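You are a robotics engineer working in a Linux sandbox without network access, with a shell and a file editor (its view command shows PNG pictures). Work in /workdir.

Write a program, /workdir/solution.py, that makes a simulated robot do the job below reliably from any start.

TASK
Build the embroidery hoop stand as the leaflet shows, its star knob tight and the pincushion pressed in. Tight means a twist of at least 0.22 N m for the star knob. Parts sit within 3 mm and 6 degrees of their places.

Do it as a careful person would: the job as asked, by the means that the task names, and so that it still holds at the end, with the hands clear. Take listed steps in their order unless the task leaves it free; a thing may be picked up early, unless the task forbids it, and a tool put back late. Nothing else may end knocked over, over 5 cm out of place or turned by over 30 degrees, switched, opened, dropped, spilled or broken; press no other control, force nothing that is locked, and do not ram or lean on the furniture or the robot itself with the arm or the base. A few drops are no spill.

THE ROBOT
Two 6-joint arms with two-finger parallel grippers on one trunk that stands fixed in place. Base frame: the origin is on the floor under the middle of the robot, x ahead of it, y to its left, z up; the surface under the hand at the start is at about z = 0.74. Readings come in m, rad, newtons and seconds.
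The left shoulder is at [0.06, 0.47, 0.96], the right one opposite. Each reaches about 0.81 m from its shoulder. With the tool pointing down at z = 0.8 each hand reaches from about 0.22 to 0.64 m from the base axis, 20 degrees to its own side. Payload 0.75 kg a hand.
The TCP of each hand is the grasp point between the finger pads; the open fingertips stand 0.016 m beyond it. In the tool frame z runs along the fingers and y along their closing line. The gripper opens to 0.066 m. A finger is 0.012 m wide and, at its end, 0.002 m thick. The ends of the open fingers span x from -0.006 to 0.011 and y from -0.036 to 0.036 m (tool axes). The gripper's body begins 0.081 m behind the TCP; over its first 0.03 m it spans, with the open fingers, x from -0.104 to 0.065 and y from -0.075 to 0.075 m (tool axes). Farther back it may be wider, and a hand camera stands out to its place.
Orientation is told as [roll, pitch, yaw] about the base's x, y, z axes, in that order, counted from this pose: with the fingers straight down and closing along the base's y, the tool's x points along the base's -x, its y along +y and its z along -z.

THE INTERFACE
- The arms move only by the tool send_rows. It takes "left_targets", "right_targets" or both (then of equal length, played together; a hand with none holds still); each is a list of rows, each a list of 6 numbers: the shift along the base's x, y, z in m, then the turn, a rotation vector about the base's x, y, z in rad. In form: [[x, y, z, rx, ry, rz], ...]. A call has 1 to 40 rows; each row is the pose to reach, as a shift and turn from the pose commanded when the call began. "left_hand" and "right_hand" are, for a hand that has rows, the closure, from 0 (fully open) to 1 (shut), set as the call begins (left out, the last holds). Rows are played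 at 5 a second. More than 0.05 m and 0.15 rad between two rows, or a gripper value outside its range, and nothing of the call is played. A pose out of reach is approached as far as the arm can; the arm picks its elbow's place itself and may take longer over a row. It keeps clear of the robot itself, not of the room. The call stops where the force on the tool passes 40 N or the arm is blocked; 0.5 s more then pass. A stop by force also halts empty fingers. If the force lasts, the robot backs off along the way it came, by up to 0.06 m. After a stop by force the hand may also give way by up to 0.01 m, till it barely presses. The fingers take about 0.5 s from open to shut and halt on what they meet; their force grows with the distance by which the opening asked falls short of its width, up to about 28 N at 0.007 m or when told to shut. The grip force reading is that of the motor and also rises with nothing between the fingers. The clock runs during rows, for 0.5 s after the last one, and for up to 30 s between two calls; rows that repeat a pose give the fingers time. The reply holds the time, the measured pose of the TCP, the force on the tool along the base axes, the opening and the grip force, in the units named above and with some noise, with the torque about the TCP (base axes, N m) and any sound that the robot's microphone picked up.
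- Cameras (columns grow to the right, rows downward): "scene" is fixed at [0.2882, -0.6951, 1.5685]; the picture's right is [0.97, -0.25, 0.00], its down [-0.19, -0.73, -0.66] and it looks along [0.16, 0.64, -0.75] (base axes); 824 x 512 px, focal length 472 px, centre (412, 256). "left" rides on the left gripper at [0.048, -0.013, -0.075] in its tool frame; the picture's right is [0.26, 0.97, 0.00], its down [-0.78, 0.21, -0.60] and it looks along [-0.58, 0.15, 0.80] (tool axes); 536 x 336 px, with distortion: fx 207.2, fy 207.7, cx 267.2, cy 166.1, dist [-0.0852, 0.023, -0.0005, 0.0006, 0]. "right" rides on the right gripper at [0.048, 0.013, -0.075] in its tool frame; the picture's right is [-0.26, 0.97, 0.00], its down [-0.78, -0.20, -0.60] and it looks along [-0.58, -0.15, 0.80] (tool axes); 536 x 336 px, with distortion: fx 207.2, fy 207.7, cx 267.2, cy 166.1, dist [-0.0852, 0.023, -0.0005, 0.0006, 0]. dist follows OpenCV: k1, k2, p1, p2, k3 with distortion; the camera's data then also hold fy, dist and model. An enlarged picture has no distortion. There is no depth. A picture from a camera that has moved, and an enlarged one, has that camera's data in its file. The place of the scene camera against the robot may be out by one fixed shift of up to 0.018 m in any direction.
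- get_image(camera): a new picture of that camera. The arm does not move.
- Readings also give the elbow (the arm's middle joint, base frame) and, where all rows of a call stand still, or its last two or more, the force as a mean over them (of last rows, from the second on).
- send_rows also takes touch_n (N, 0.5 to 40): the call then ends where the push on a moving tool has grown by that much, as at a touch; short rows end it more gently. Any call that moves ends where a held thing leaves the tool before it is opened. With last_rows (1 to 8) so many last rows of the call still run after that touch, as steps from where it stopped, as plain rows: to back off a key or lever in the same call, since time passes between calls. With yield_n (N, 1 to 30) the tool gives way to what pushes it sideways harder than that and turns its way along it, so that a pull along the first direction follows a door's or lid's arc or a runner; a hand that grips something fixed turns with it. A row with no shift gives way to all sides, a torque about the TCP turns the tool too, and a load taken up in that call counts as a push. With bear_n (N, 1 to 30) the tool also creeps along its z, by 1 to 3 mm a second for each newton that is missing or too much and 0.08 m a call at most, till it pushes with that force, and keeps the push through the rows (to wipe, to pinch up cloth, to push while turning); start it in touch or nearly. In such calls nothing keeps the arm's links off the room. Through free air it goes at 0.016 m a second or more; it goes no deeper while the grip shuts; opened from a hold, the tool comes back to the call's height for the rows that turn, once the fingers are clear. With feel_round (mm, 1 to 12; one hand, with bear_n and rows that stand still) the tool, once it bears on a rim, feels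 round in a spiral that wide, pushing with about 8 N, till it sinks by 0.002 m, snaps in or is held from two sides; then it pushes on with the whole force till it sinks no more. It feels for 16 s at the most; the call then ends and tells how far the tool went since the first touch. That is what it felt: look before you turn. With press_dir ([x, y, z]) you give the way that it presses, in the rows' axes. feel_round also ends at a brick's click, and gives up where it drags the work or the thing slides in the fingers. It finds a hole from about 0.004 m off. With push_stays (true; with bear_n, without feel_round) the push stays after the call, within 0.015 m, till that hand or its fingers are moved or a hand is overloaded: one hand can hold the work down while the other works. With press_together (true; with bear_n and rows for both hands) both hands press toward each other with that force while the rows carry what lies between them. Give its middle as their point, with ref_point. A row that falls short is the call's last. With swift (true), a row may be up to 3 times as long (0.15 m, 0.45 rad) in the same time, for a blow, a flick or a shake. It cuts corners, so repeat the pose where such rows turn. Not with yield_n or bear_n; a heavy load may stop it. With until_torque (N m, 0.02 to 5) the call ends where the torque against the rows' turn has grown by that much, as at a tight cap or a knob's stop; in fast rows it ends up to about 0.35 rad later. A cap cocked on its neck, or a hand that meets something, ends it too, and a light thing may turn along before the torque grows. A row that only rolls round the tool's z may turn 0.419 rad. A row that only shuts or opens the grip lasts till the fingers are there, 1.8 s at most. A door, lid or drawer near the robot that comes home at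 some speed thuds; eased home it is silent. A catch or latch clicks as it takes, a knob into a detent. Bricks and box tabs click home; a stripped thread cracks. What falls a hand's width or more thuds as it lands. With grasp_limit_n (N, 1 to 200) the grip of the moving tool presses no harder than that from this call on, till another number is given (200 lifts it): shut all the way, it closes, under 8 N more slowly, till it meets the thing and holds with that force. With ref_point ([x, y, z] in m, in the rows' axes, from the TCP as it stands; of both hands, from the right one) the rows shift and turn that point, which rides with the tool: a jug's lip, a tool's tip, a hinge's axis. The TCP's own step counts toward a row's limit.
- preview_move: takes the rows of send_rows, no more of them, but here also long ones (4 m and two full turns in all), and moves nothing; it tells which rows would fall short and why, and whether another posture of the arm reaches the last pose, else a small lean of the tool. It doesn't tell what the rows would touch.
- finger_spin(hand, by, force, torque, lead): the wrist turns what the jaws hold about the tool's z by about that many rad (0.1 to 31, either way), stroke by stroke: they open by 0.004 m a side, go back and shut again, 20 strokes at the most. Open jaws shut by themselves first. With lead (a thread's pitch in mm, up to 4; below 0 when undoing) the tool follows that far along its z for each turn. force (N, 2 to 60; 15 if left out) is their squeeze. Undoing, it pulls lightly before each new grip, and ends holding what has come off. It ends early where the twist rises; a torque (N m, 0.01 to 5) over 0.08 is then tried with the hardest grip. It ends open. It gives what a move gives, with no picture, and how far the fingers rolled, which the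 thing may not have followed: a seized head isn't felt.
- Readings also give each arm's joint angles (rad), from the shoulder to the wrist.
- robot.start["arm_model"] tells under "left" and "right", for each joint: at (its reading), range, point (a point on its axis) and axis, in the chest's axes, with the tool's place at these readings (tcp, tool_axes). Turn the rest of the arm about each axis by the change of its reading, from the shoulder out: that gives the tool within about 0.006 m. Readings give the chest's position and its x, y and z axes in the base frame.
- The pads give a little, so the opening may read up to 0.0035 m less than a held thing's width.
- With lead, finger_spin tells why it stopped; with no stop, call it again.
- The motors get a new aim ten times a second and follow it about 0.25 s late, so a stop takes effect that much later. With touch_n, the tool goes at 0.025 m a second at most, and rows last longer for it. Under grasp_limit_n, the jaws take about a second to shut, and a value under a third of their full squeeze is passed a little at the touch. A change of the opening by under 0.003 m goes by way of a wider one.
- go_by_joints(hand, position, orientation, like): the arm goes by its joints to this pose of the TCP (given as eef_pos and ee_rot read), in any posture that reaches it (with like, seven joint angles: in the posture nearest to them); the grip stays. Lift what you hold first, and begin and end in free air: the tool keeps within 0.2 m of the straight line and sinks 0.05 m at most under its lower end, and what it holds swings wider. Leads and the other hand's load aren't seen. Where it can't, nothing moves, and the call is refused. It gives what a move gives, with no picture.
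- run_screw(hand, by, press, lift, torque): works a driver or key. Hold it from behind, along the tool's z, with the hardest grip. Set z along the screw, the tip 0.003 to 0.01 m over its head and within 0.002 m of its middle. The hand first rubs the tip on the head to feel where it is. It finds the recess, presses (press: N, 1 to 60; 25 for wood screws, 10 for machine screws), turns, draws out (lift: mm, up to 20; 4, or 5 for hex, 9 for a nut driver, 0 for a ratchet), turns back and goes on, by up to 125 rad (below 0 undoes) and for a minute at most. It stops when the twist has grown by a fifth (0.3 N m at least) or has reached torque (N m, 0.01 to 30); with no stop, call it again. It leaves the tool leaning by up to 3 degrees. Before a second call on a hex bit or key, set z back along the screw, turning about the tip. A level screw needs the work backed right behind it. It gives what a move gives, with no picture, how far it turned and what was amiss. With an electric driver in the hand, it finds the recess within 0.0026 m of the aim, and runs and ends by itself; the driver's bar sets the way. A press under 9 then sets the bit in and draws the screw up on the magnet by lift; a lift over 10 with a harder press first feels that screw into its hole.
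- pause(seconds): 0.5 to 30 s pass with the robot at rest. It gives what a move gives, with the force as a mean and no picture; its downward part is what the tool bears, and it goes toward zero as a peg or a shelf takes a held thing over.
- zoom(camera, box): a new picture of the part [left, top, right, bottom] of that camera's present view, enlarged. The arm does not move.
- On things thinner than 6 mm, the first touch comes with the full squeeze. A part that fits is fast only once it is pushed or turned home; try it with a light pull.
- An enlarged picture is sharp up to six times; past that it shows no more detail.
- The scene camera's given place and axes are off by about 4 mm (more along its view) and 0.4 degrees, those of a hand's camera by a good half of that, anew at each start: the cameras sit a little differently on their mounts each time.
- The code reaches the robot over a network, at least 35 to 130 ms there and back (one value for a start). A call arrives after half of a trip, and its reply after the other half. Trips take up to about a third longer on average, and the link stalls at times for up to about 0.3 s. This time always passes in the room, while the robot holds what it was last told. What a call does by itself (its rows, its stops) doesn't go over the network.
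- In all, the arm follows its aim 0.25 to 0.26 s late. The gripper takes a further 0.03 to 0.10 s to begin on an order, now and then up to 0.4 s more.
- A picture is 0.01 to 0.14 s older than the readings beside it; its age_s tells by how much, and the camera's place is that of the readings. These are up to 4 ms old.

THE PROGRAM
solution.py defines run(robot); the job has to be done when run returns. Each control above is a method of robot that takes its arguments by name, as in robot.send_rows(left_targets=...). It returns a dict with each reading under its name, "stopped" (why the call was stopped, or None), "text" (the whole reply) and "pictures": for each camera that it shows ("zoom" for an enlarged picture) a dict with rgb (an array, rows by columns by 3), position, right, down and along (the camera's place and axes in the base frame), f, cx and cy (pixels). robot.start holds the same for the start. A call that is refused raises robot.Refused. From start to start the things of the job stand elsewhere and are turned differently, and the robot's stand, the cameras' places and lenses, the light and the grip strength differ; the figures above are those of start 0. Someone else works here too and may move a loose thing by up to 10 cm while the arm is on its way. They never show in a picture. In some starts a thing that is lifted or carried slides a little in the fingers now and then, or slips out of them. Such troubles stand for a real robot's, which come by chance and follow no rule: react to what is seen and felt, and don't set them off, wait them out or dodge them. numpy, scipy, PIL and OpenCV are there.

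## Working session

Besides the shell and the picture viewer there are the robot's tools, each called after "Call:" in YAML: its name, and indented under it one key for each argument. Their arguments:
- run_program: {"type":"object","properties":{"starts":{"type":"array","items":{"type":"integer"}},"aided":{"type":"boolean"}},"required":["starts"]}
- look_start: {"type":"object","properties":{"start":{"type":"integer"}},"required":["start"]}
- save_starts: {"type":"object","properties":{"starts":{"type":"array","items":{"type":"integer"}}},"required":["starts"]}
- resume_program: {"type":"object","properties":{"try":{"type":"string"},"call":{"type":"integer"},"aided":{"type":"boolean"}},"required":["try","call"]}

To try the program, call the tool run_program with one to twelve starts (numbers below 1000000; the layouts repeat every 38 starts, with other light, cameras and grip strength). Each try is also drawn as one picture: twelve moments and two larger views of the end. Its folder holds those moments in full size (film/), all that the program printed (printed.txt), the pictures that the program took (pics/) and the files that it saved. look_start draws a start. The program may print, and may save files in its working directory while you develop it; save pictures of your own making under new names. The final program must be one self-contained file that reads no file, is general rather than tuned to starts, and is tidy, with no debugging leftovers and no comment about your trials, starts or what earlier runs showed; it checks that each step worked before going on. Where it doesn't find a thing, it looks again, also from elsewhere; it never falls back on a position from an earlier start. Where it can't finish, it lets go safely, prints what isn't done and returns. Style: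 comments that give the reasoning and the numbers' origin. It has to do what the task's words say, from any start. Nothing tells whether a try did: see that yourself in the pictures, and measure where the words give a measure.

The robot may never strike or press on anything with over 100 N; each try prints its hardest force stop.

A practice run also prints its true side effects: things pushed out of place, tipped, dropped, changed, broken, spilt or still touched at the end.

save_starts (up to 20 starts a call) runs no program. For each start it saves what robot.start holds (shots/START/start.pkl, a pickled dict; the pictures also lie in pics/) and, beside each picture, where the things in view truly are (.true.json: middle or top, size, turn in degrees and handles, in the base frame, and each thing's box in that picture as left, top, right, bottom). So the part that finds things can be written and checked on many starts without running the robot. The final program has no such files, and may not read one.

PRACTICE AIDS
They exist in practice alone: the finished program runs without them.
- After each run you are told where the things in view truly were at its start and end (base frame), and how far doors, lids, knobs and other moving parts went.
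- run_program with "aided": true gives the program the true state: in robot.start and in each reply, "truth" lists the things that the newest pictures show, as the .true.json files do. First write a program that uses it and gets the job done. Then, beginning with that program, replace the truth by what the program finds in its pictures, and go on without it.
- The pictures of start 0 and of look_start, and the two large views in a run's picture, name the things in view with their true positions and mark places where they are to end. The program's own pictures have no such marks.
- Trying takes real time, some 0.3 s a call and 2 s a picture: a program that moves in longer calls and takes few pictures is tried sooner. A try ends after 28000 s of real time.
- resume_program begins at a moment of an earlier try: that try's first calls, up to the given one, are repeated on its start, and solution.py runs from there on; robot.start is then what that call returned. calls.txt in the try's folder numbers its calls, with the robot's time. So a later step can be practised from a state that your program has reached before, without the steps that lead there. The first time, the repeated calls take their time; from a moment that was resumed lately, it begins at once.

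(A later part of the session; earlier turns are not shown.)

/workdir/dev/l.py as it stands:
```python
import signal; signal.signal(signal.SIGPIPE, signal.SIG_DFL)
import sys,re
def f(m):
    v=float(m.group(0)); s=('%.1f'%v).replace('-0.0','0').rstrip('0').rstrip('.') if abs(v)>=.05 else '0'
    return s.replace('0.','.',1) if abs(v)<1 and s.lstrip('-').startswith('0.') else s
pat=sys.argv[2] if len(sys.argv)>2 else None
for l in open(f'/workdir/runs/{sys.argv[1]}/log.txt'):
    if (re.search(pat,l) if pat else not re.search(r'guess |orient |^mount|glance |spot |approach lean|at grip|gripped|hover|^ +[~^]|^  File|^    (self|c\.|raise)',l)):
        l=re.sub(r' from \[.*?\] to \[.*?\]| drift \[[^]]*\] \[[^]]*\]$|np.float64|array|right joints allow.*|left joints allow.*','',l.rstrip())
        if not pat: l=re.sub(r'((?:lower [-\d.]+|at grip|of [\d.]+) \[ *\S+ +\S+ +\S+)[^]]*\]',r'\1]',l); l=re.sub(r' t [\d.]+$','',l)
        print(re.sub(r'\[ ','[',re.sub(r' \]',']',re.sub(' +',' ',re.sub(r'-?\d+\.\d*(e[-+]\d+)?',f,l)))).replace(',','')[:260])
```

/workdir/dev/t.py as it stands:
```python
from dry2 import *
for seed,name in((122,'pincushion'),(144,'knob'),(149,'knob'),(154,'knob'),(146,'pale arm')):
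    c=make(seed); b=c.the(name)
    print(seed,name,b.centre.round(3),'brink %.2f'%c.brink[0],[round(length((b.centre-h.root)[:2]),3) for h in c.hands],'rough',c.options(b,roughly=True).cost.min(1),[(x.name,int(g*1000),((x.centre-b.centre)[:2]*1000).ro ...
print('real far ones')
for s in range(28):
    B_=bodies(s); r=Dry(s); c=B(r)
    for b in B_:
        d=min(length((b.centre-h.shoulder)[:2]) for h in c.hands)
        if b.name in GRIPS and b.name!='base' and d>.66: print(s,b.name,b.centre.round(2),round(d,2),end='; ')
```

Call:
run_program:
  starts: [155,159,161,167,170]
  aided: false

```text
start 155: the program ran to its end; ended at 1182 s after 621 calls; force stops 0; side effects: none; picture: runs/036_start155/film.png
truly, at the start (base frame, m): hoop stand base middle [0.519, 0.008, 0.785], turned -90.0 degrees; round column middle [0.311, -0.234, 0.765], turned 16.0 degrees; dark cross arm middle [0.548, 0.237, 0.763], turned 179.0 degrees; pale cross arm middle [0.357, 0.248, 0.763], turned 141.0 degrees; thick washer middle [0.311, -0.372, 0.743], turned -157.0 degrees; rose cotton spool middle [0.53, -0.151, 0.776], turned 145.0 degrees; lugged inner hoop middle [0.555, 0.363, 0.764], turned 79.0 degrees; dark outer hoop middle [0.576, -0.348, 0.76], turned 126.0 degrees; hoop leg middle [0.423, -0.159, 0.791], turned -92.0 degrees; hoop leg middle [0.422, -0.219, 0.791], turned -92.0 degrees; hoop leg middle [0.42, -0.279, 0.791], turned -92.0 degrees; hoop leg middle [0.418, -0.339, 0.791], turned -92.0 degrees; star knob middle [0.388, -0.426, 0.751], turned -51.0 degrees; pincushion middle [0.638, 0.009, 0.761], turned -80.0 degrees; hoop parts board middle [0.482, 0.304, 0.748], turned -89.0 degrees; leg parts board middle [0.481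, -0.25, 0.755], turned -92.0 degrees
truly, at the end (base frame, m): hoop stand base middle [0.397, -0.004, 0.785], turned -88.0 degrees; round column middle [0.396, 0.032, 0.782], turned -76.0 degrees; dark cross arm middle [0.396, 0.032, 0.807], turned 92.0 degrees; pale cross arm middle [0.396, 0.031, 0.807], turned 1.0 degrees; thick washer middle [0.396, 0.031, 0.817], turned 36.0 degrees; rose cotton spool middle [0.442, -0.084, 0.784], turned 126.0 degrees; lugged inner hoop middle [0.395, 0.032, 0.892], turned 92.0 degrees; dark outer hoop middle [0.39, 0.032, 0.894], turned 92.0 degrees; hoop leg middle [0.399, -0.028, 0.849], turned 77.0 degrees; hoop leg middle [0.336, 0.03, 0.849], turned -132.0 degrees; hoop leg middle [0.456, 0.034, 0.849], turned -146.0 degrees; hoop leg middle [0.393, 0.092, 0.849], turned -86.0 degrees; star knob middle [0.396, 0.031, 0.83], turned 156.0 degrees; pincushion middle [0.363, -0.087, 0.776], turned -50.0 degrees; leg parts board middle [0.481, -0.25, 0.755], turned -92.0 degrees; hoop parts board middle [0.482, 0.304, 0.748], turned -89.0 degrees
The knob withstands 0.31 N m.
The stand is built.

start 159: the program ran to its end; ended at 1290 s after 671 calls; force stops 0; side effects: none; picture: runs/036_start159/film.png
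truly, at the start (base frame, m): hoop stand base middle [0.505, 0.03, 0.785], turned -90.0 degrees; round column middle [0.32, 0.112, 0.758], turned -72.0 degrees; dark cross arm middle [0.395, 0.073, 0.747], turned -90.0 degrees; pale cross arm middle [0.343, 0.308, 0.763], turned -90.0 degrees; thick washer middle [0.328, -0.081, 0.743], turned -50.0 degrees; rose cotton spool middle [0.409, -0.399, 0.76], turned -95.0 degrees; lugged inner hoop middle [0.511, 0.309, 0.764], turned -56.0 degrees; dark outer hoop middle [0.554, -0.249, 0.763], turned -140.0 degrees; hoop leg middle [0.435, -0.155, 0.791], turned -90.0 degrees; hoop leg middle [0.435, -0.215, 0.791], turned -90.0 degrees; hoop leg middle [0.435, -0.275, 0.791], turned -90.0 degrees; hoop leg middle [0.435, -0.335, 0.791], turned -90.0 degrees; star knob middle [0.33, -0.201, 0.753], turned 18.0 degrees; pincushion middle [0.627, 0.011, 0.761], turned 69.0 degrees; hoop parts board middle [0.471, 0.307, 0.748], turned -90.0 degrees; leg parts board middle [0.495, -0.245, 0.755], turned -90.0 degrees
truly, at the end (base frame, m): hoop stand base middle [0.423, 0.024, 0.785], turned -67.0 degrees; round column middle [0.411, 0.057, 0.782], turned 174.0 degrees; dark cross arm middle [0.41, 0.056, 0.807], turned -69.0 degrees; pale cross arm middle [0.41, 0.057, 0.807], turned 22.0 degrees; thick washer middle [0.409, 0.057, 0.817], turned -79.0 degrees; rose cotton spool middle [0.494, -0.034, 0.784], turned -120.0 degrees; lugged inner hoop middle [0.409, 0.057, 0.892], turned -159.0 degrees; dark outer hoop middle [0.404, 0.056, 0.894], turned 112.0 degrees; hoop leg middle [0.354, 0.034, 0.849], turned -129.0 degrees; hoop leg middle [0.431, 0.0, 0.849], turned -112.0 degrees; hoop leg middle [0.388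, 0.113, 0.849], turned -85.0 degrees; hoop leg middle [0.465, 0.079, 0.849], turned -128.0 degrees; star knob middle [0.41, 0.057, 0.83], turned 178.0 degrees; pincushion middle [0.42, -0.066, 0.776], turned 118.0 degrees; hoop parts board middle [0.471, 0.307, 0.748], turned -90.0 degrees; leg parts board middle [0.495, -0.245, 0.755], turned -90.0 degrees
Trouble at the step 'pale arm': the fingers do not get round the pale arm.
The knob withstands 0.37 N m.
The stand is built.

start 161: the program ran to its end; ended at 1176 s after 640 calls; force stops 0; side effects: none; picture: runs/036_start161/film.png
truly, at the start (base frame, m): hoop stand base middle [0.529, -0.034, 0.785], turned 162.0 degrees; round column middle [0.368, -0.252, 0.774], turned -113.0 degrees; dark cross arm middle [0.41, 0.27, 0.763], turned -90.0 degrees; pale cross arm middle [0.347, 0.271, 0.763], turned -90.0 degrees; thick washer middle [0.31, -0.418, 0.743], turned 111.0 degrees; rose cotton spool middle [0.47, -0.47, 0.76], turned -176.0 degrees; lugged inner hoop middle [0.57, 0.341, 0.764], turned 92.0 degrees; dark outer hoop middle [0.537, -0.31, 0.763], turned -147.0 degrees; hoop leg middle [0.43, -0.203, 0.791], turned -96.0 degrees; hoop leg middle [0.423, -0.263, 0.791], turned -96.0 degrees; hoop leg middle [0.417, -0.323, 0.791], turned -96.0 degrees; hoop leg middle [0.41, -0.382, 0.791], turned -96.0 degrees; star knob middle [0.315, -0.311, 0.754], turned 124.0 degrees; pincushion middle [0.321, -0.082, 0.761], turned 11.0 degrees; leg parts board middle [0.48, -0.3, 0.755], turned -96.0 degrees; hoop parts board middle [0.475, 0.27, 0.748], turned -90.0 degrees
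truly, at the end (base frame, m): hoop stand base middle [0.43, -0.085, 0.785], turned 176.0 degrees; round column middle [0.465, -0.089, 0.782], turned -129.0 degrees; dark cross arm middle [0.464, -0.088, 0.807], turned 176.0 degrees; pale cross arm middle [0.465, -0.088, 0.807], turned 86.0 degrees; thick washer middle [0.465, -0.088, 0.817], turned -82.0 degrees; rose cotton spool middle [0.345, -0.122, 0.784], turned -55.0 degrees; lugged inner hoop middle [0.464, -0.087, 0.892], turned -4.0 degrees; dark outer hoop middle [0.464, -0.082, 0.894], turned -4.0 degrees; hoop leg middle [0.46, -0.148, 0.849], turned 101.0 degrees; hoop leg middle [0.405, -0.084, 0.849], turned 145.0 degrees; hoop leg middle [0.524, -0.091, 0.849], turned -153.0 degrees; hoop leg middle [0.469, -0.028, 0.849], turned -93.0 degrees; star knob middle [0.465, -0.088, 0.83], turned -109.0 degrees; pincushion middle [0.351, -0.042, 0.776], turned 96.0 degrees; hoop parts board middle [0.475, 0.27, 0.748], turned -90.0 degrees; leg parts board middle [0.48, -0.3, 0.755], turned -96.0 degrees
The knob withstands 0.33 N m.
The stand is built.

start 167: the program ran to its end; ended at 1387 s after 699 calls; force stops 0; side effects: none; picture: runs/036_start167/film.png
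truly, at the start (base frame, m): hoop stand base middle [0.514, 0.025, 0.785], turned -88.0 degrees; round column middle [0.377, -0.375, 0.758], turned 57.0 degrees; dark cross arm middle [0.395, 0.382, 0.763], turned -31.0 degrees; pale cross arm middle [0.367, 0.094, 0.747], turned 65.0 degrees; thick washer middle [0.631, -0.07, 0.743], turned 58.0 degrees; rose cotton spool middle [0.309, -0.223, 0.76], turned 5.0 degrees; lugged inner hoop middle [0.605, 0.383, 0.764], turned 172.0 degrees; dark outer hoop middle [0.558, -0.232, 0.763], turned -140.0 degrees; hoop leg middle [0.44, -0.138, 0.791], turned -90.0 degrees; hoop leg middle [0.44, -0.198, 0.791], turned -90.0 degrees; hoop leg middle [0.44, -0.258, 0.791], turned -90.0 degrees; hoop leg middle [0.44, -0.318, 0.791], turned -90.0 degrees; star knob middle [0.316, -0.053, 0.751], turned 51.0 degrees; pincushion middle [0.489, -0.41, 0.761], turned 167.0 degrees; leg parts board middle [0.5, -0.228, 0.755], turned -90.0 degrees; hoop parts board middle [0.51, 0.317, 0.748], turned -86.0 degrees
truly, at the end (base frame, m): hoop stand base middle [0.42, 0.017, 0.785], turned -85.0 degrees; round column middle [0.416, 0.053, 0.782], turned 15.0 degrees; dark cross arm middle [0.417, 0.052, 0.807], turned 92.0 degrees; pale cross arm middle [0.417, 0.052, 0.807], turned 4.0 degrees; thick washer middle [0.417, 0.052, 0.817], turned 127.0 degrees; rose cotton spool middle [0.469, -0.06, 0.784], turned 89.0 degrees; lugged inner hoop middle [0.418, 0.053, 0.892], turned -178.0 degrees; dark outer hoop middle [0.413, 0.052, 0.894], turned 93.0 degrees; hoop leg middle [0.415, 0.112, 0.849], turned 4.0 degrees; hoop leg middle [0.477, 0.056, 0.849], turned 18.0 degrees; hoop leg middle [0.357, 0.049, 0.849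], turned 138.0 degrees; hoop leg middle [0.42, -0.007, 0.849], turned -101.0 degrees; star knob middle [0.417, 0.052, 0.83], turned -143.0 degrees; pincushion middle [0.389, -0.068, 0.776], turned 31.0 degrees; hoop parts board middle [0.51, 0.317, 0.748], turned -86.0 degrees; leg parts board middle [0.5, -0.228, 0.755], turned -90.0 degrees
Trouble at the step 'pincushion': the pincushion is not where it was.
The knob withstands 0.31 N m.
The stand is built.

start 170: the program ran to its end; ended at 1209 s after 627 calls; force stops 0; side effects: none; picture: runs/036_start170/film.png
truly, at the start (base frame, m): hoop stand base middle [0.484, -0.008, 0.785], turned 3.0 degrees; round column middle [0.316, -0.084, 0.758], turned -60.0 degrees; dark cross arm middle [0.402, 0.231, 0.763], turned -90.0 degrees; pale cross arm middle [0.339, 0.23, 0.763], turned -90.0 degrees; thick washer middle [0.35, -0.205, 0.759], turned -171.0 degrees; rose cotton spool middle [0.343, -0.307, 0.776], turned -36.0 degrees; lugged inner hoop middle [0.562, 0.217, 0.764], turned 91.0 degrees; dark outer hoop middle [0.539, -0.269, 0.763], turned -140.0 degrees; hoop leg middle [0.42, -0.175, 0.791], turned -90.0 degrees; hoop leg middle [0.42, -0.235, 0.791], turned -90.0 degrees; hoop leg middle [0.42, -0.295, 0.791], turned -90.0 degrees; hoop leg middle [0.42, -0.355, 0.791], turned -90.0 degrees; star knob middle [0.318, 0.001, 0.751], turned 41.0 degrees; pincushion middle [0.535, -0.265, 0.768], turned -90.0 degrees; hoop parts board middle [0.467, 0.231, 0.748], turned -90.0 degrees; leg parts board middle [0.48, -0.265, 0.755], turned -90.0 degrees
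truly, at the end (base frame, m): hoop stand base middle [0.429, -0.01, 0.785], turned 4.0 degrees; round column middle [0.393, -0.012, 0.782], turned -82.0 degrees; dark cross arm middle [0.394, -0.012, 0.807], turned 4.0 degrees; pale cross arm middle [0.393, -0.012, 0.807], turned 94.0 degrees; thick washer middle [0.394, -0.012, 0.817], turned -122.0 degrees; rose cotton spool middle [0.508, 0.037, 0.784], turned 88.0 degrees; lugged inner hoop middle [0.393, -0.012, 0.892], turned 94.0 degrees; dark outer hoop middle [0.394, -0.017, 0.894], turned -176.0 degrees; hoop leg middle [0.398, -0.072, 0.849], turned -134.0 degrees; hoop leg middle [0.334, -0.017, 0.849], turned 138.0 degrees; hoop leg middle [0.454, -0.008, 0.849], turned -145.0 degrees; hoop leg middle [0.389, 0.048, 0.849], turned -85.0 degrees; star knob middle [0.394, -0.012, 0.83], turned -42.0 degrees; pincushion middle [0.513, -0.042, 0.776], turned 8.0 degrees; hoop parts board middle [0.467, 0.231, 0.748], turned -90.0 degrees; leg parts board middle [0.48, -0.265, 0.755], turned -90.0 degrees
The knob withstands 0.31 N m.
The stand is built.
```

View /workdir/runs/036_start167/film.png

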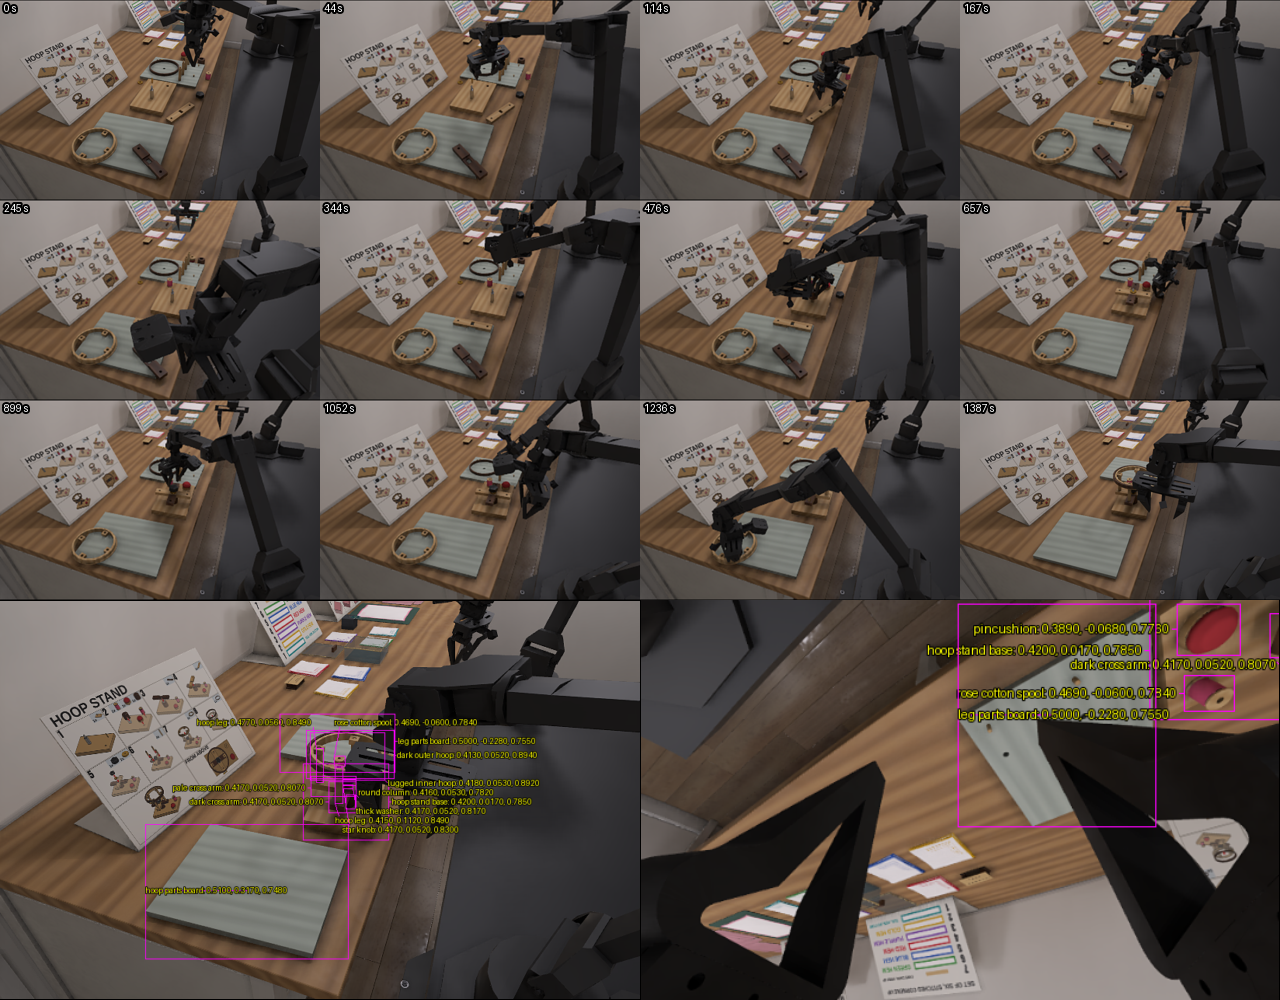

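```bash
cd /workdir && cp solution.py dev/solution_036.py && cp -r src dev/src_036 && ls runs/036_start167 && ls runs/036_start167/pics | wc -l && tail -3 runs/036_start167/calls.txt && cat runs/036_start167/printed.txt && df -h /workdir | tail -1; grep -n "def verdict" -A28 dev/devlib.py
```

```text
calls.txt
film
film.png
pics
printed.txt
solution.py
404
697 1382.8 s send_rows
698 1383.8 s send_rows
699 1387.2 s send_rows
Trouble at the step 'pincushion': the pincushion is not where it was.
The knob withstands 0.31 N m.
The stand is built.
/dev/vda        252G  8.4G   73G  11% /
70:def verdict(c):
71-    for h in c.hands: c.unblock_scene(h,c.base.points)
72-    tr=c.robot.r.get_image(camera='scene').get('truth')
73-    if not tr: return
74-    tr=[t for t in tr if t['name'] in KIND]; b=[t for t in tr if KIND[t['name']]=='base'][0]; B=inverse(upright((*b['centre'][:2],0),b['yaw']*DEG)); out=[]
75-    want={'column':(*POST,782),'dark arm':(*POST,807),'pale arm':(*POST,807),'washer':(*POST,817),'spool':(*PIN,784),'pincushion':(*SOCKET,776),'knob':(*POST,830),'leg':(*POST,849),'inner hoop':(*POST,892),'outer hoop':(-35,-5.5,894)}
76-    for t in tr:
77-        k=KIND[t['name']]
78-        if k not in want: continue
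79-        e=carry(B,t['centre'])/MM-want[k]
80-        if k=='leg': e=min((e-60*heading(a*np.pi/2) for a in range(4)),key=length)
81-        st=360/FOLDS.get(k,1e6); y=(t['yaw']-b['yaw']-{'pale arm':90,'outer hoop':180}.get(k,0)+st/2)%st-st/2
82-        out.append('%s %.1f%s'%(k[:5],length(e),' yaw %.0f tilt %.0f'%(y,t['tilt']) if abs(y)>1.5 or t['tilt']>1 else '')+' BAD'*int(length(e)>3.4 or abs(y)>5))
83-    log('VERDICT',len(out),'; '.join(out))
84-NLOOK=[0]; LAST={}
85-def keep_look(c,name,views,centre,radius,top):
86-    NLOOK[0]+=1
87-    pickle.dump(dict(name=name,centre=centre,radius=radius,top=top,casts=c.casts,things=[(b.name,b.T) for b in c.standing()],astray=[(b.name,b.T) for b in c.astray],truth=LAST.get('truth'),
88-      views=[(cv2.imencode('.png',v.rgb)[1],v.f,v.c,v.camera.name,v.camera.T,np.packbits(v.covered>0)) for v in views]),open('look%02d.pkl'%NLOOK[0],'wb'))
89-    tr=[t for t in LAST.get('truth') or [] if KIND[t['name']]==name and all(length(b.centre-t['centre'])>.03 for b in c.all(name))]
90-    log('  LOOK',NLOOK[0],'truth',[(t['centre'],t['tilt']) for t in tr][-2:],'base diff',[(c.all('base')[0].centre-t['centre'])*1000 for t in LAST.get('truth') or [] if KIND[t['name']]=='base' and c.all('base')][-1:])
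```

```bash
cd /workdir && cat dev/lie.py; ls runs/035_start43 runs/035_start49 | head -50; python dev/l.py 035_start43 . | grep -v "orient\|guess" | tail -12;  python dev/l.py 035_start49 . | grep -v "orient\|guess" | tail -24
```

```text
"""Planner coverage for parts lying on their sides at random places."""
from t import *
def staged(st,upto):
    c=mk(st); full=list(STEPS)
    STEPS[:]=full[:full.index(upto)] or ['spool']
    try: c.build()
    finally: STEPS[:]=full
    if upto=='spool': c.done={}
    return c
def lay(c,p,rng,tilt):
    for _ in range(999):
        R=turn(EZ*rng.uniform(0,6.28))@turn(EX*tilt*DEG); Q=p.shape.points@R.T
        at=np.array([rng.uniform(.3,.66),rng.uniform(-.42,.3),0])
        for fl in (0,.016,.024):
            T=pose(R,at-R@p.shape.centre*[1,1,0]+EZ*(TABLE_Z+fl-Q[:,2].min())); p.parent=None; p.local=T
            if min(b.distance(p.points).min() for b in c.standing(p)+c.no_go)>-.0003 and c.on_table(p.points).min()>0 and (fl==0 or min(b.distance([[*p.centre[:2],TABLE_Z+fl-.003]])[0] for b in c.standing(p))<0): return fl
if __name__=='__main__':
  step=sys.argv[1].replace('_',' '); tilt=float(sys.argv[2]); rng=np.random.default_rng(1)
  for st in map(int,sys.argv[3:]):
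    c=staged(st,step); p,seat=c.next_leg() if step in LEGS else (c.the(step),c.seat(step)); out=[]
    for k in range(8):
        fl=lay(c,p,rng,tilt); t=time.time(); m=c.plan(p,seat); r=m.cost==np.inf and next((x for x in (c.plan_rescue(p,seat,rough_grips(p.name,k)) for k in (0,25,45) if rough_grips(p.name,k)) if x.cost<np.inf),NO_CARRY); T0=p.local; note=''
        if r and r.cost<np.inf: p.local=r.seat.T; note='RESCUE %.0f skew %.0f then %.0f %.0fs'%(r.cost,(r.grip.widest-r.grip.width)/MM,c.plan(p,seat).cost,time.time()-t); p.local=T0
        elif r and p.name in ROLLERS and (r:=c.plan_roll(p)).cost<np.inf: note='ROLL %.0f %s %.0fs'%(r.cost,(r.seat.T-p.T)[:3,3]/MM,time.time()-t)
        gap=min(gaps(p.shape,shifted(p.T,3*MM*EZ)[None],b)[0] for b in c.standing(p) if not (b.name in SLABS and SLABS[b.name]*MM<=fl+1e-4))
        out.append('%.0f,%.0f,%.0f gap%.0f:%s'%(p.centre[0]*100,p.centre[1]*100,fl*1000,gap*1000,(note or 'INF(src %.0f)'%c.options(p,kit=rough_grips(p.name,0)).cost.min()) if m.cost==np.inf else '%s%.0f/%.0f%s'%(m.hand.name[0],tilt_of(m.grip.hold@pose(DOWN))/DEG,m.cost,'*'*(m.seat is not seat))))
    print(step,st,' | '.join(out),flush=True)
runs/035_start43:
calls.txt
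dump.pkl
film
film.png
log.txt
look01.pkl
look02.pkl
look03.pkl
look04.pkl
look05.pkl
look06.pkl
look07.pkl
pics
printed.txt
solution.py
v001.jpg
v002.jpg
v003.jpg
v004.jpg
v005.jpg
v006.jpg
v007.jpg
v008.jpg
v009.jpg
v010.jpg
v011.jpg
v012.jpg
v013.jpg
v014.jpg
v015.jpg
v016.jpg
v017.jpg
v018.jpg
v019.jpg
v020.jpg
v021.jpg
v022.jpg
v023.jpg
v024.jpg
v025.jpg
v026.jpg
v027.jpg
v028.jpg
v029.jpg
v030.jpg
v031.jpg
v032.jpg
v033.jpg
v034.jpg
v74 watch off [-2.3 -1.6 15.1 -.8 .2 0] sup [.8 .6 .7 .7] slid .4
 approach lean .7 after 0
 peck 11 [-.9 -.9 6.6] F [-1.3 -4.7 -1.4] w 12.6 t 1337.4
v75 watch off [-.6 -.4 6.5 -1.4 -.1 0] sup [.7 .5 .7 .7] slid .6
 sink 0 [-.4 .1 .5] F [4 4.8 -.1] w 12.6 t 1340.1
v76 watch WIDE off [-.4 .3 .2 0 0 0] sup [.8 .6 .7 .7] slid .5
== carry leg cost inf left tilt 80 gates call 659 t 1344
== rescue leg inf None
== rescue leg inf None
== rescue leg inf None
GAVE UP Lost('no hand gets the leg to its place') ['fourth leg']
END 1356.8 calls 663 pics 200 cpu 149 07:10:06 mem 536
 wriggle [-.4 -1.6 6.5] F [3.9 4.5 0] w 12.5 t 1356.3
v83 watch off [.1 -1 4.9 .2 .2 0] sup [.8 .8 .8 .9] slid .4 LOW peg 49/16
 sink 0 [-.9 -1.7 .5] F [-1.7 -.8 -1.2] w 12.5 t 1358.4
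v84 watch WIDE off [-.3 -.9 -.7 .3 .1 0] sup [.8 .7 .8 .9] slid .5
== carry leg cost 1.8 left tilt 40 gates call 680 t 1362.1
v85 glance leg [82.5 133.5 68.4 22.1] drift [.1 -.3 -.2 .1 .1 0] moved [-.3 .8 0 -.1 0 0]
 approach lean .1 after 0
 at grip [0 -.6 1.9 -.2 -.1 0] open 36
 gripped 12.3 of 14 [.5 -.6 2.2 -.2 -.3 0] t 1383.8
 spot 2.6 [-.1 -.3 .1]
v86 watch WIDE off [-1.9 -.3 38.4 .4 .2 0] sup [.7 .8 .7 .7] slid .6
 hover [-.5 1.6 14.8] F [-.7 1.1 -1.6] w 12.2 t 1398.5
v87 watch off [-.3 1.5 15.1 .3 -.3 0] sup [.7 .8 .7 .7] slid .3 LOW spool 47/13
 approach lean .2 after 0
 peck 11 [.4 -.5 9.7] F [-2.3 2.2 4.2] w 12.2 t 1402
 wriggle [-3.5 .3 2.8] F [.1 1 -4.8] w 12.2 t 1406.5
v88 watch off [-.3 .6 1 .5 -2.3 0] sup [.6 .8 .7 .7] slid .6
v89 watch WIDE off [-.2 .1 -.4 .1 -.1 0] sup [.6 .8 .7 .7] slid 1
== carry leg cost inf left tilt 80 gates call 703 t 1411.1
== rescue leg inf None
== rescue leg inf None
== rescue leg inf None
GAVE UP Lost('no hand gets the leg to its place') ['fourth leg']
END 1424.3 calls 707 pics 209 cpu 156 07:09:48 mem 513
```

```bash
cd /workdir && cat src/f_cell.py src/c_parts.py
```

```text
# ---------------------------------------------------------------- two arms among things

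@functools.lru_cache(None)
def gripper_skin(width):
    """Points all over the gripper (opening in mm), each with the clearance that it needs."""
    inside = grid(*[np.arange(a + 3 * MM, b, 14 * MM) for a, b in zip(PALM.low, PALM.high)])
    depth = -PALM.distance(inside)
    points = np.vstack([shape.points + EY * k * width / 2 * MM for k in (1, -1) for shape in FINGER_PIECES[k]]
                       + [PALM.points, inside[(depth > 0) & (depth < 14 * MM)]])
    size = np.select([points[:, 2:] > 0, points[:, 2:] > -40 * MM], [3 * MM, 7 * MM], 14 * MM)
    points = points[np.unique(np.c_[(points / size).round(), size], axis=0, return_index=True)[1]]
    z, x0, x1, _, y = FINGER[0]
    points = np.vstack([points, grid([x0, x1], [-width / 2 - y, width / 2 + y], [z]) * MM])
    return np.c_[points, np.interp(points[:, 2] / MM, [-80, -15, 14], [8, 2, 0.5]) * MM]


# Balls of about 45 mm radius that cover the gripper, for keeping the arms apart.
GRIPPER_BALLS = np.array([(0, 25, -15), (0, -25, -15), (10, 50, -85), (10, -50, -85), (35, 0, -85),
                          (-70, 0, -110), (0, 0, -140)]) * MM


class Cell:
    """The two hands, the fixed camera and the things whose places are known."""

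    def __init__(self, robot):
        self.robot = robot
        self.hands = []
        self.hands += [Hand(robot, side, self.hands) for side in ("left", "right")]
        self.scene = Body("scene", local=camera_pose(robot.start["pictures"]["scene"]))
        self.things, self.no_go = [], []
        self.astray = []  # a thing that is being looked for and what it carries, where they last were

    def other(self, hand):
        return self.hands[hand is self.hands[0]]

    @property
    def blockers(self):
        return self.things + self.hands[0].pieces + self.hands[1].pieces

    def snap(self, camera, points=None):
        """An enlarged picture that frames the points, or the camera's whole view."""
        lens = self.robot.start["pictures"][camera.name]
        size = np.array(lens["rgb"].shape[1::-1])
        middle, half = size / 2, size / 2
        if points is not None:
            Q = carry(inverse(camera.T), points)
            xy = Q[:, :2] / np.maximum(Q[:, 2:], 5 * MM)
            r2 = np.minimum((xy ** 2).sum(1, keepdims=True), 3)
            k1, k2 = lens.get("dist", (0, 0))[:2]
            uv = np.clip(lens["f"] * xy * (1 + k1 * r2 + k2 * r2 ** 2) + [lens["cx"], lens["cy"]], 0, size)
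            half = size / 2 * np.clip(1.15 * (np.ptp(uv, axis=0) / size).max(), 1 / 6, 1)
            middle = np.clip((uv.min(0) + uv.max(0)) / 2, half, size - half)
        box = [int(round(v)) for v in (*(middle - half), *(middle + half))]
        return View(self.robot.zoom(camera=camera.name, box=box)["pictures"]["zoom"], camera)

    def keep(self, view):
        """Make the view independent of where the arms go next."""
        for hand in self.hands:
            for piece in hand.pieces[view.camera is hand.camera:]:
                view.cover(piece.points)
            shoulder, elbow, wrist = hand.links(hand.q)
            limbs = [(shoulder - 0.2 * EZ, shoulder, 0.09), (shoulder, elbow, 0.055), (elbow, wrist, 0.045)]
            for a, b, radius in limbs if view.camera is not hand.camera else ():
                ball = radius * unit(grid(*[(-1, 0, 1)] * 3))
                view.cover(np.vstack([a + ball, b + ball]))
        if view.camera.parent:
            view.camera = Body(view.camera.name, local=view.camera.local, parent=Body("hand", local=view.camera.parent.T))
        return view

    def all(self, name):
        return [body for body in self.things if body.name == name]

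    def family(self, root):
        """A thing, followed by all that it carries."""
        return [root] + [body for body in self.things if root in body.chain()[1:]]

    def standing(self, *but):
        """The things that no hand holds."""
        return [body for body in self.things if not set(body.chain()) & {*but, *self.hands}]

    def skin(self, hand):
        skin = gripper_skin(round(hand.width / MM))
        if hand.held is None:
            return skin
        load = carry(hand.held.local, hand.held.shape.points[::2])
        return np.vstack([skin, np.c_[load, np.zeros(len(load))]])

    def clearance(self, tools, skin, bodies):
        """For each of a stack of tool poses, the room to spare round the skin (20 mm at most)."""
        P = carry(tools, skin[:, :3]).reshape(-1, 3)
        x, y, z = P.T.copy()
        room, least, most = z - TABLE_Z, P.min(0), P.max(0)
        for body in bodies + self.no_go + self.astray:
            points = body.points
            low, high = points.min(0) - 25 * MM, points.max(0) + 25 * MM
            if (low < most).all() and (high > least).all():
                near = np.flatnonzero((z < high[2]) & (x > low[0]) & (x < high[0]) & (y > low[1]) & (y < high[1]))
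                room[near] = np.minimum(room[near], body.distance(P[near]))
        return np.minimum((room.reshape(len(tools), -1) - skin[:, 3]).min(1), 20 * MM)

    def balls(self, hand, T):
        shoulder, elbow, wrist = hand.links(hand.joints(T))
        balls = [np.linspace(shoulder, elbow, 7), np.linspace(elbow, wrist, 7), carry(T, GRIPPER_BALLS)]
        if hand.held:
            shape = hand.held.shape
            core = shape.centre + (shape.points[::12] - shape.centre) * max(1 - 35 * MM / shape.radius, 0)
            balls.append(carry(T @ hand.held.local, core))
        return np.vstack(balls)

    def arms_apart(self, hand, T, other_T=None):
        other = self.other(hand)
        theirs = self.balls(other, other.T if other_T is None else other_T)
        return length(self.balls(hand, T)[:, None] - theirs).min() - 90 * MM

    def leeway(self, hand, route):
        """Below zero if the route comes within 20 mm of the other arm, unless the hand is that near already."""
        return min(self.arms_apart(hand, tool) for tool in route) - min(20 * MM, self.arms_apart(hand, hand.T) - 5 * MM)

    def route(self, hand, T):
        """Poses that lead up, across above the tallest thing, and down to T."""
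        skin = self.skin(hand)[:, :3]
        ceiling = max([TABLE_Z + 0.1] + [body.points[:, 2].max() for body in self.standing() + self.astray]) + 22 * MM

        def climb(tool):
            lack = max(ceiling - (skin @ tool[2, :3]).min() - tool[2, 3], 0)
            return [hand.raised(tool, lift) for lift in np.linspace(0, lack, int(np.ceil(lack / 0.03)) + 1)]

        def across(a, b):
            # Rows may shift 0.05 m and turn 0.15 rad; the joints' shares can add up.
            swivel = 10 * length(twist_between(hand.tool(a), hand.tool(a + (b - a) / 10))[3:])
            n = int(max(np.abs(b - a)[:3].max() / 0.09, swivel / 0.13)) + 1
            return [climb(hand.truly(q, hand.errors))[-1] for q in np.linspace(a, b, n + 1)[1:]]

        up, down = climb(hand.T), climb(T)[::-1]
        a, b = hand.joints_for(up[-1]), hand.joints_for(down[0])
        direct = up[1:] + across(a, b)[:-1] + down
        if self.leeway(hand, direct) > 0:
            return direct
        # Else the waist swings only while the arm is drawn in.
        drawn_in, reaching = sorted((a, b), key=lambda q: length((hand.tool(q)[:3, 3] - hand.shoulder)[:2]))
        corner = np.r_[reaching[0], drawn_in[1:]]
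        return max(direct, up[1:] + across(a, corner) + across(corner, b)[:-1] + down, key=lambda way: self.leeway(hand, way))

    def travel(self, hand, T, **options):
        if self.leeway(hand, self.route(hand, T)) < 0:
            self.retire(self.other(hand))
        self.fly(hand, self.route(hand, T), **options)

    def fly(self, hand, route, **options):
        hand.drift = np.eye(4)
        hand.follow(route, **options)

    def retire(self, hand):
        """Draw the hand back towards its own shoulder, out of the other's way."""
        waist = np.clip(hand.q[0], -0.7, 0.7)
        T = tool_pose(hand.shoulder + 0.24 * heading(waist) + 0.03 * EZ, waist - np.clip(hand.q[5], -1, 1), 0.2)
        self.fly(hand, self.route(hand, T))

    def unblock_scene(self, hand, points):
        """Fold the arm up where it hides the fewest of the points from the fixed camera."""
        eye, out = self.scene.T[:3, 3], np.sign(hand.shoulder[1])
        sights = unit(points - eye)

        def cost(T):
            aside = length(np.cross((self.balls(hand, T) - eye)[:, None], sights)).min(0)
            return (aside < 55 * MM).mean() + 0.01 * abs(hand.joints(T)[0])

        self.travel(hand, min((hand.tool(np.array([out * waist, lean, 1.55 - lean, 0, 1.4, 0]))
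                               for waist in (0, 0.6, 1.2, 1.8) for lean in (-0.5, -0.2, 0.05)), key=cost))


# ---------------------------------------------------------------- the kit and the gripper
# All sizes are in mm, measured from enlarged pictures. A part's origin is the
# middle of its underside, with z up as it sits in the finished stand.

POST, PIN, SOCKET = (-35, 0), (82, 42), (82, -38)  # places on the base
LEG_CIRCLE = 60  # radius on which the four legs stand
SLABS = {"board": 16, "base": 24}  # what other things can lie on, and how high
TENONS = {"leg": 11, "pincushion": 10}  # what can stand in a hole, and how deep
HOMES = {"leg": [(x, -60) for x in (-90, -30, 30, 90)], "pincushion": [(0, 55)]}  # those holes, in the legs' board
PEGS = [(-30, -120), (90, -120)]  # spare pegs on that board


def base_shape():
    return (Shape(3).box((-115, 115), (-75, 75), (2.6, 24), "wood")  # the slab stands on low feet
            .box((-44, -26), (-6, 6), (24, 71.2), "steel")
            .box((-43, -27), (-5, 5), (71.2, 73), "steel")
            .rod(3.85, 73, 91.2, "steel", at=POST, bevel=(0, 1))
            .rod(2.7, 24, 54, "brass", at=PIN, bevel=(0, 1))
            .rod(6.5, 12, 24, None, at=SOCKET).done())


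def cross_arm_shape(paint, notch, web, slot):
    shape = Shape(2.5).box((-76, 76), (-16, 16), (0, 14), paint).box((-16.45, 16.45), (-16, 16), notch, None)
    shape.box((-slot[0], slot[0]), (-slot[1], slot[1]), web, None)
    for x in (-LEG_CIRCLE, LEG_CIRCLE):
        shape.rod(4.3, 0, 14, None, at=(x, 0))
    return shape.done()


def inner_hoop_shape():
    shape = Shape(3).rod(76, 3, 17, "wood", bore=69, bevel=(0, 1.5)).rod(80.5, 0, 3, "wood", bore=69)
    for k in (1, -1):
        shape.box((50 * k, 72 * k), (-10, 10), (0, 12), "wood").rod(4.7, 0, 12, None, at=(k * LEG_CIRCLE, 0))
        shape.box((-10, 10), (50 * k, 72 * k), (0, 12), "wood").rod(4.7, 0, 12, None, at=(0, k * LEG_CIRCLE))
    return shape.done()


def outer_hoop_shape():
    shape = Shape(3).rod(83, 0, 13.7, "dark", bore=76.8)
    for k in (1, -1):
        shape.box((5.2 * k, 10.8 * k), (-94, -81), (2.3, 11.5), "brass")
    thumb_screw = [(x, -89.7 + 4.5 * np.cos(a), 7 + 4.5 * np.sin(a))
                   for x in (-24, -14) for a in np.arange(6) * 60 * DEG]
    return shape.hull(thumb_screw, "brass").done()


def knob_shape():
    return (Shape(1.5).lathe([(0, 6), (18, 6), (18, 20), (0, 20)], "black", lobes=1.3)
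            .lathe([(0, 20), (18, 20), (7, 22), (0, 22)], "black", lobes=1.3, smooth=True)
            .rod(18.4, 5.6, 6, "black").rod(8.8, 0, 5.6, "black").done())


def cushion_shape():
    dome = [(20.2 * np.cos(a), 28.4 + 15.3 * np.sin(a)) for a in np.arange(-12, 90, 10) * DEG]
    return (Shape(2, rough=0.4).rod(5.9, 0, 10, "wood", bevel=(1, 0)).rod(19.6, 10, 25.3, "wood", bevel=(2.4, 0))
            .lathe([(0, dome[0][1]), *dome, (0, 43.7)], "red", smooth=True).done())


def spool_shape():
    return (Shape(1.5).rod(13.3, 0, 2.9, "wood", bore=3.5).rod(10, 2.9, 37.1, "rose", bore=3.5)
            .rod(12.65, 5.2, 34.8, "rose", bore=3.5).rod(13.3, 37.1, 40, "wood", bore=3.5).done())


def leg_shape():
    return (Shape(1.5).rod(4, 0, 11, "wood", bevel=(1, 0)).rod(7, 11, 82, "wood")
            .rod(4, 82, 92, "wood", bevel=(0, 1)).done())


SHAPES = {
    "base": base_shape(),
    "board": Shape(5).box((-120, 120), (-150, 150), (0, 16), "green").done(),
    "peg": Shape(2).rod(3.2, 16, 29, "wood").done(),
    "spool": spool_shape(),
    "pincushion": cushion_shape(),
    "column": Shape(2).rod(20.8, 0, 36, "dark", bore=11.1).done(),
    "dark arm": cross_arm_shape("dark", notch=(7, 14), web=(0, 7), slot=(9.45, 6.45)),
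    "pale arm": cross_arm_shape("wood", notch=(0, 7), web=(7, 14), slot=(6.45, 9.45)),
    "washer": Shape(1.5).rod(13.6, 0, 6, "brass", bore=4.25).done(),
    "knob": knob_shape(),
    "leg": leg_shape(),
    "inner hoop": inner_hoop_shape(),
    "outer hoop": outer_hoop_shape(),
}


def finger_shape(side, sections):
    """A piece of a finger, in the tool's axes, from sections (z, x from, x to, y from, y to)."""
    corners = [(x, side * y, z) for z, x0, x1, y0, y1 in sections for x in (x0, x1) for y in (y0, y1)]
    return Shape(2).hull(corners, "black")


FINGER = [(16, -1.27, 8.27, 0, 2), (-15, -11.6, 15.15, 2.65, 13.5), (-35, -18, 20, 4, 22),
          (-42, -21, 28, 5, 24), (-52, -22, 28, 5, 25), (-58, -17, 21, 6, 25), (-72, -17, 21, 6, 25)]
FINGER_PIECES = {side: [finger_shape(side, FINGER[a:b]).done() for a, b in ((0, 2), (1, 3), (2, 6), (5, 7))]
                 for side in (1, -1)}


def palm_shape():
    shape = Shape(6).box((-18, 23), (-75, 75), (-93, -71), "black").box((-24, 26), (-75, 75), (-98, -93), "black")
    shape.box((-36, 33), (-35, 35), (-215, -90), "black")
    camera, bracket = [(23, -83), (49, -94), (64, -83), (55, -72)], [(-100, -97), (-111, -119), (-68, -140), (-36, -125)]
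    for outline, half_width in ((camera, 24), (bracket, 30)):
        shape.hull([(x, y, z) for x, z in outline for y in (-half_width, half_width)], "black")
    return shape.done()


PALM = palm_shape()
# What the robot keeps its grippers off, as preview_move tells: the beam between the shoulders, and the arms' feet.
TRUNK = (Shape(300).box((-200, 170), (-620, 620), (600, 840), "black")
         .rod(105, 600, 905, "black", at=(60, 470)).rod(105, 600, 905, "black", at=(60, -470)))
```

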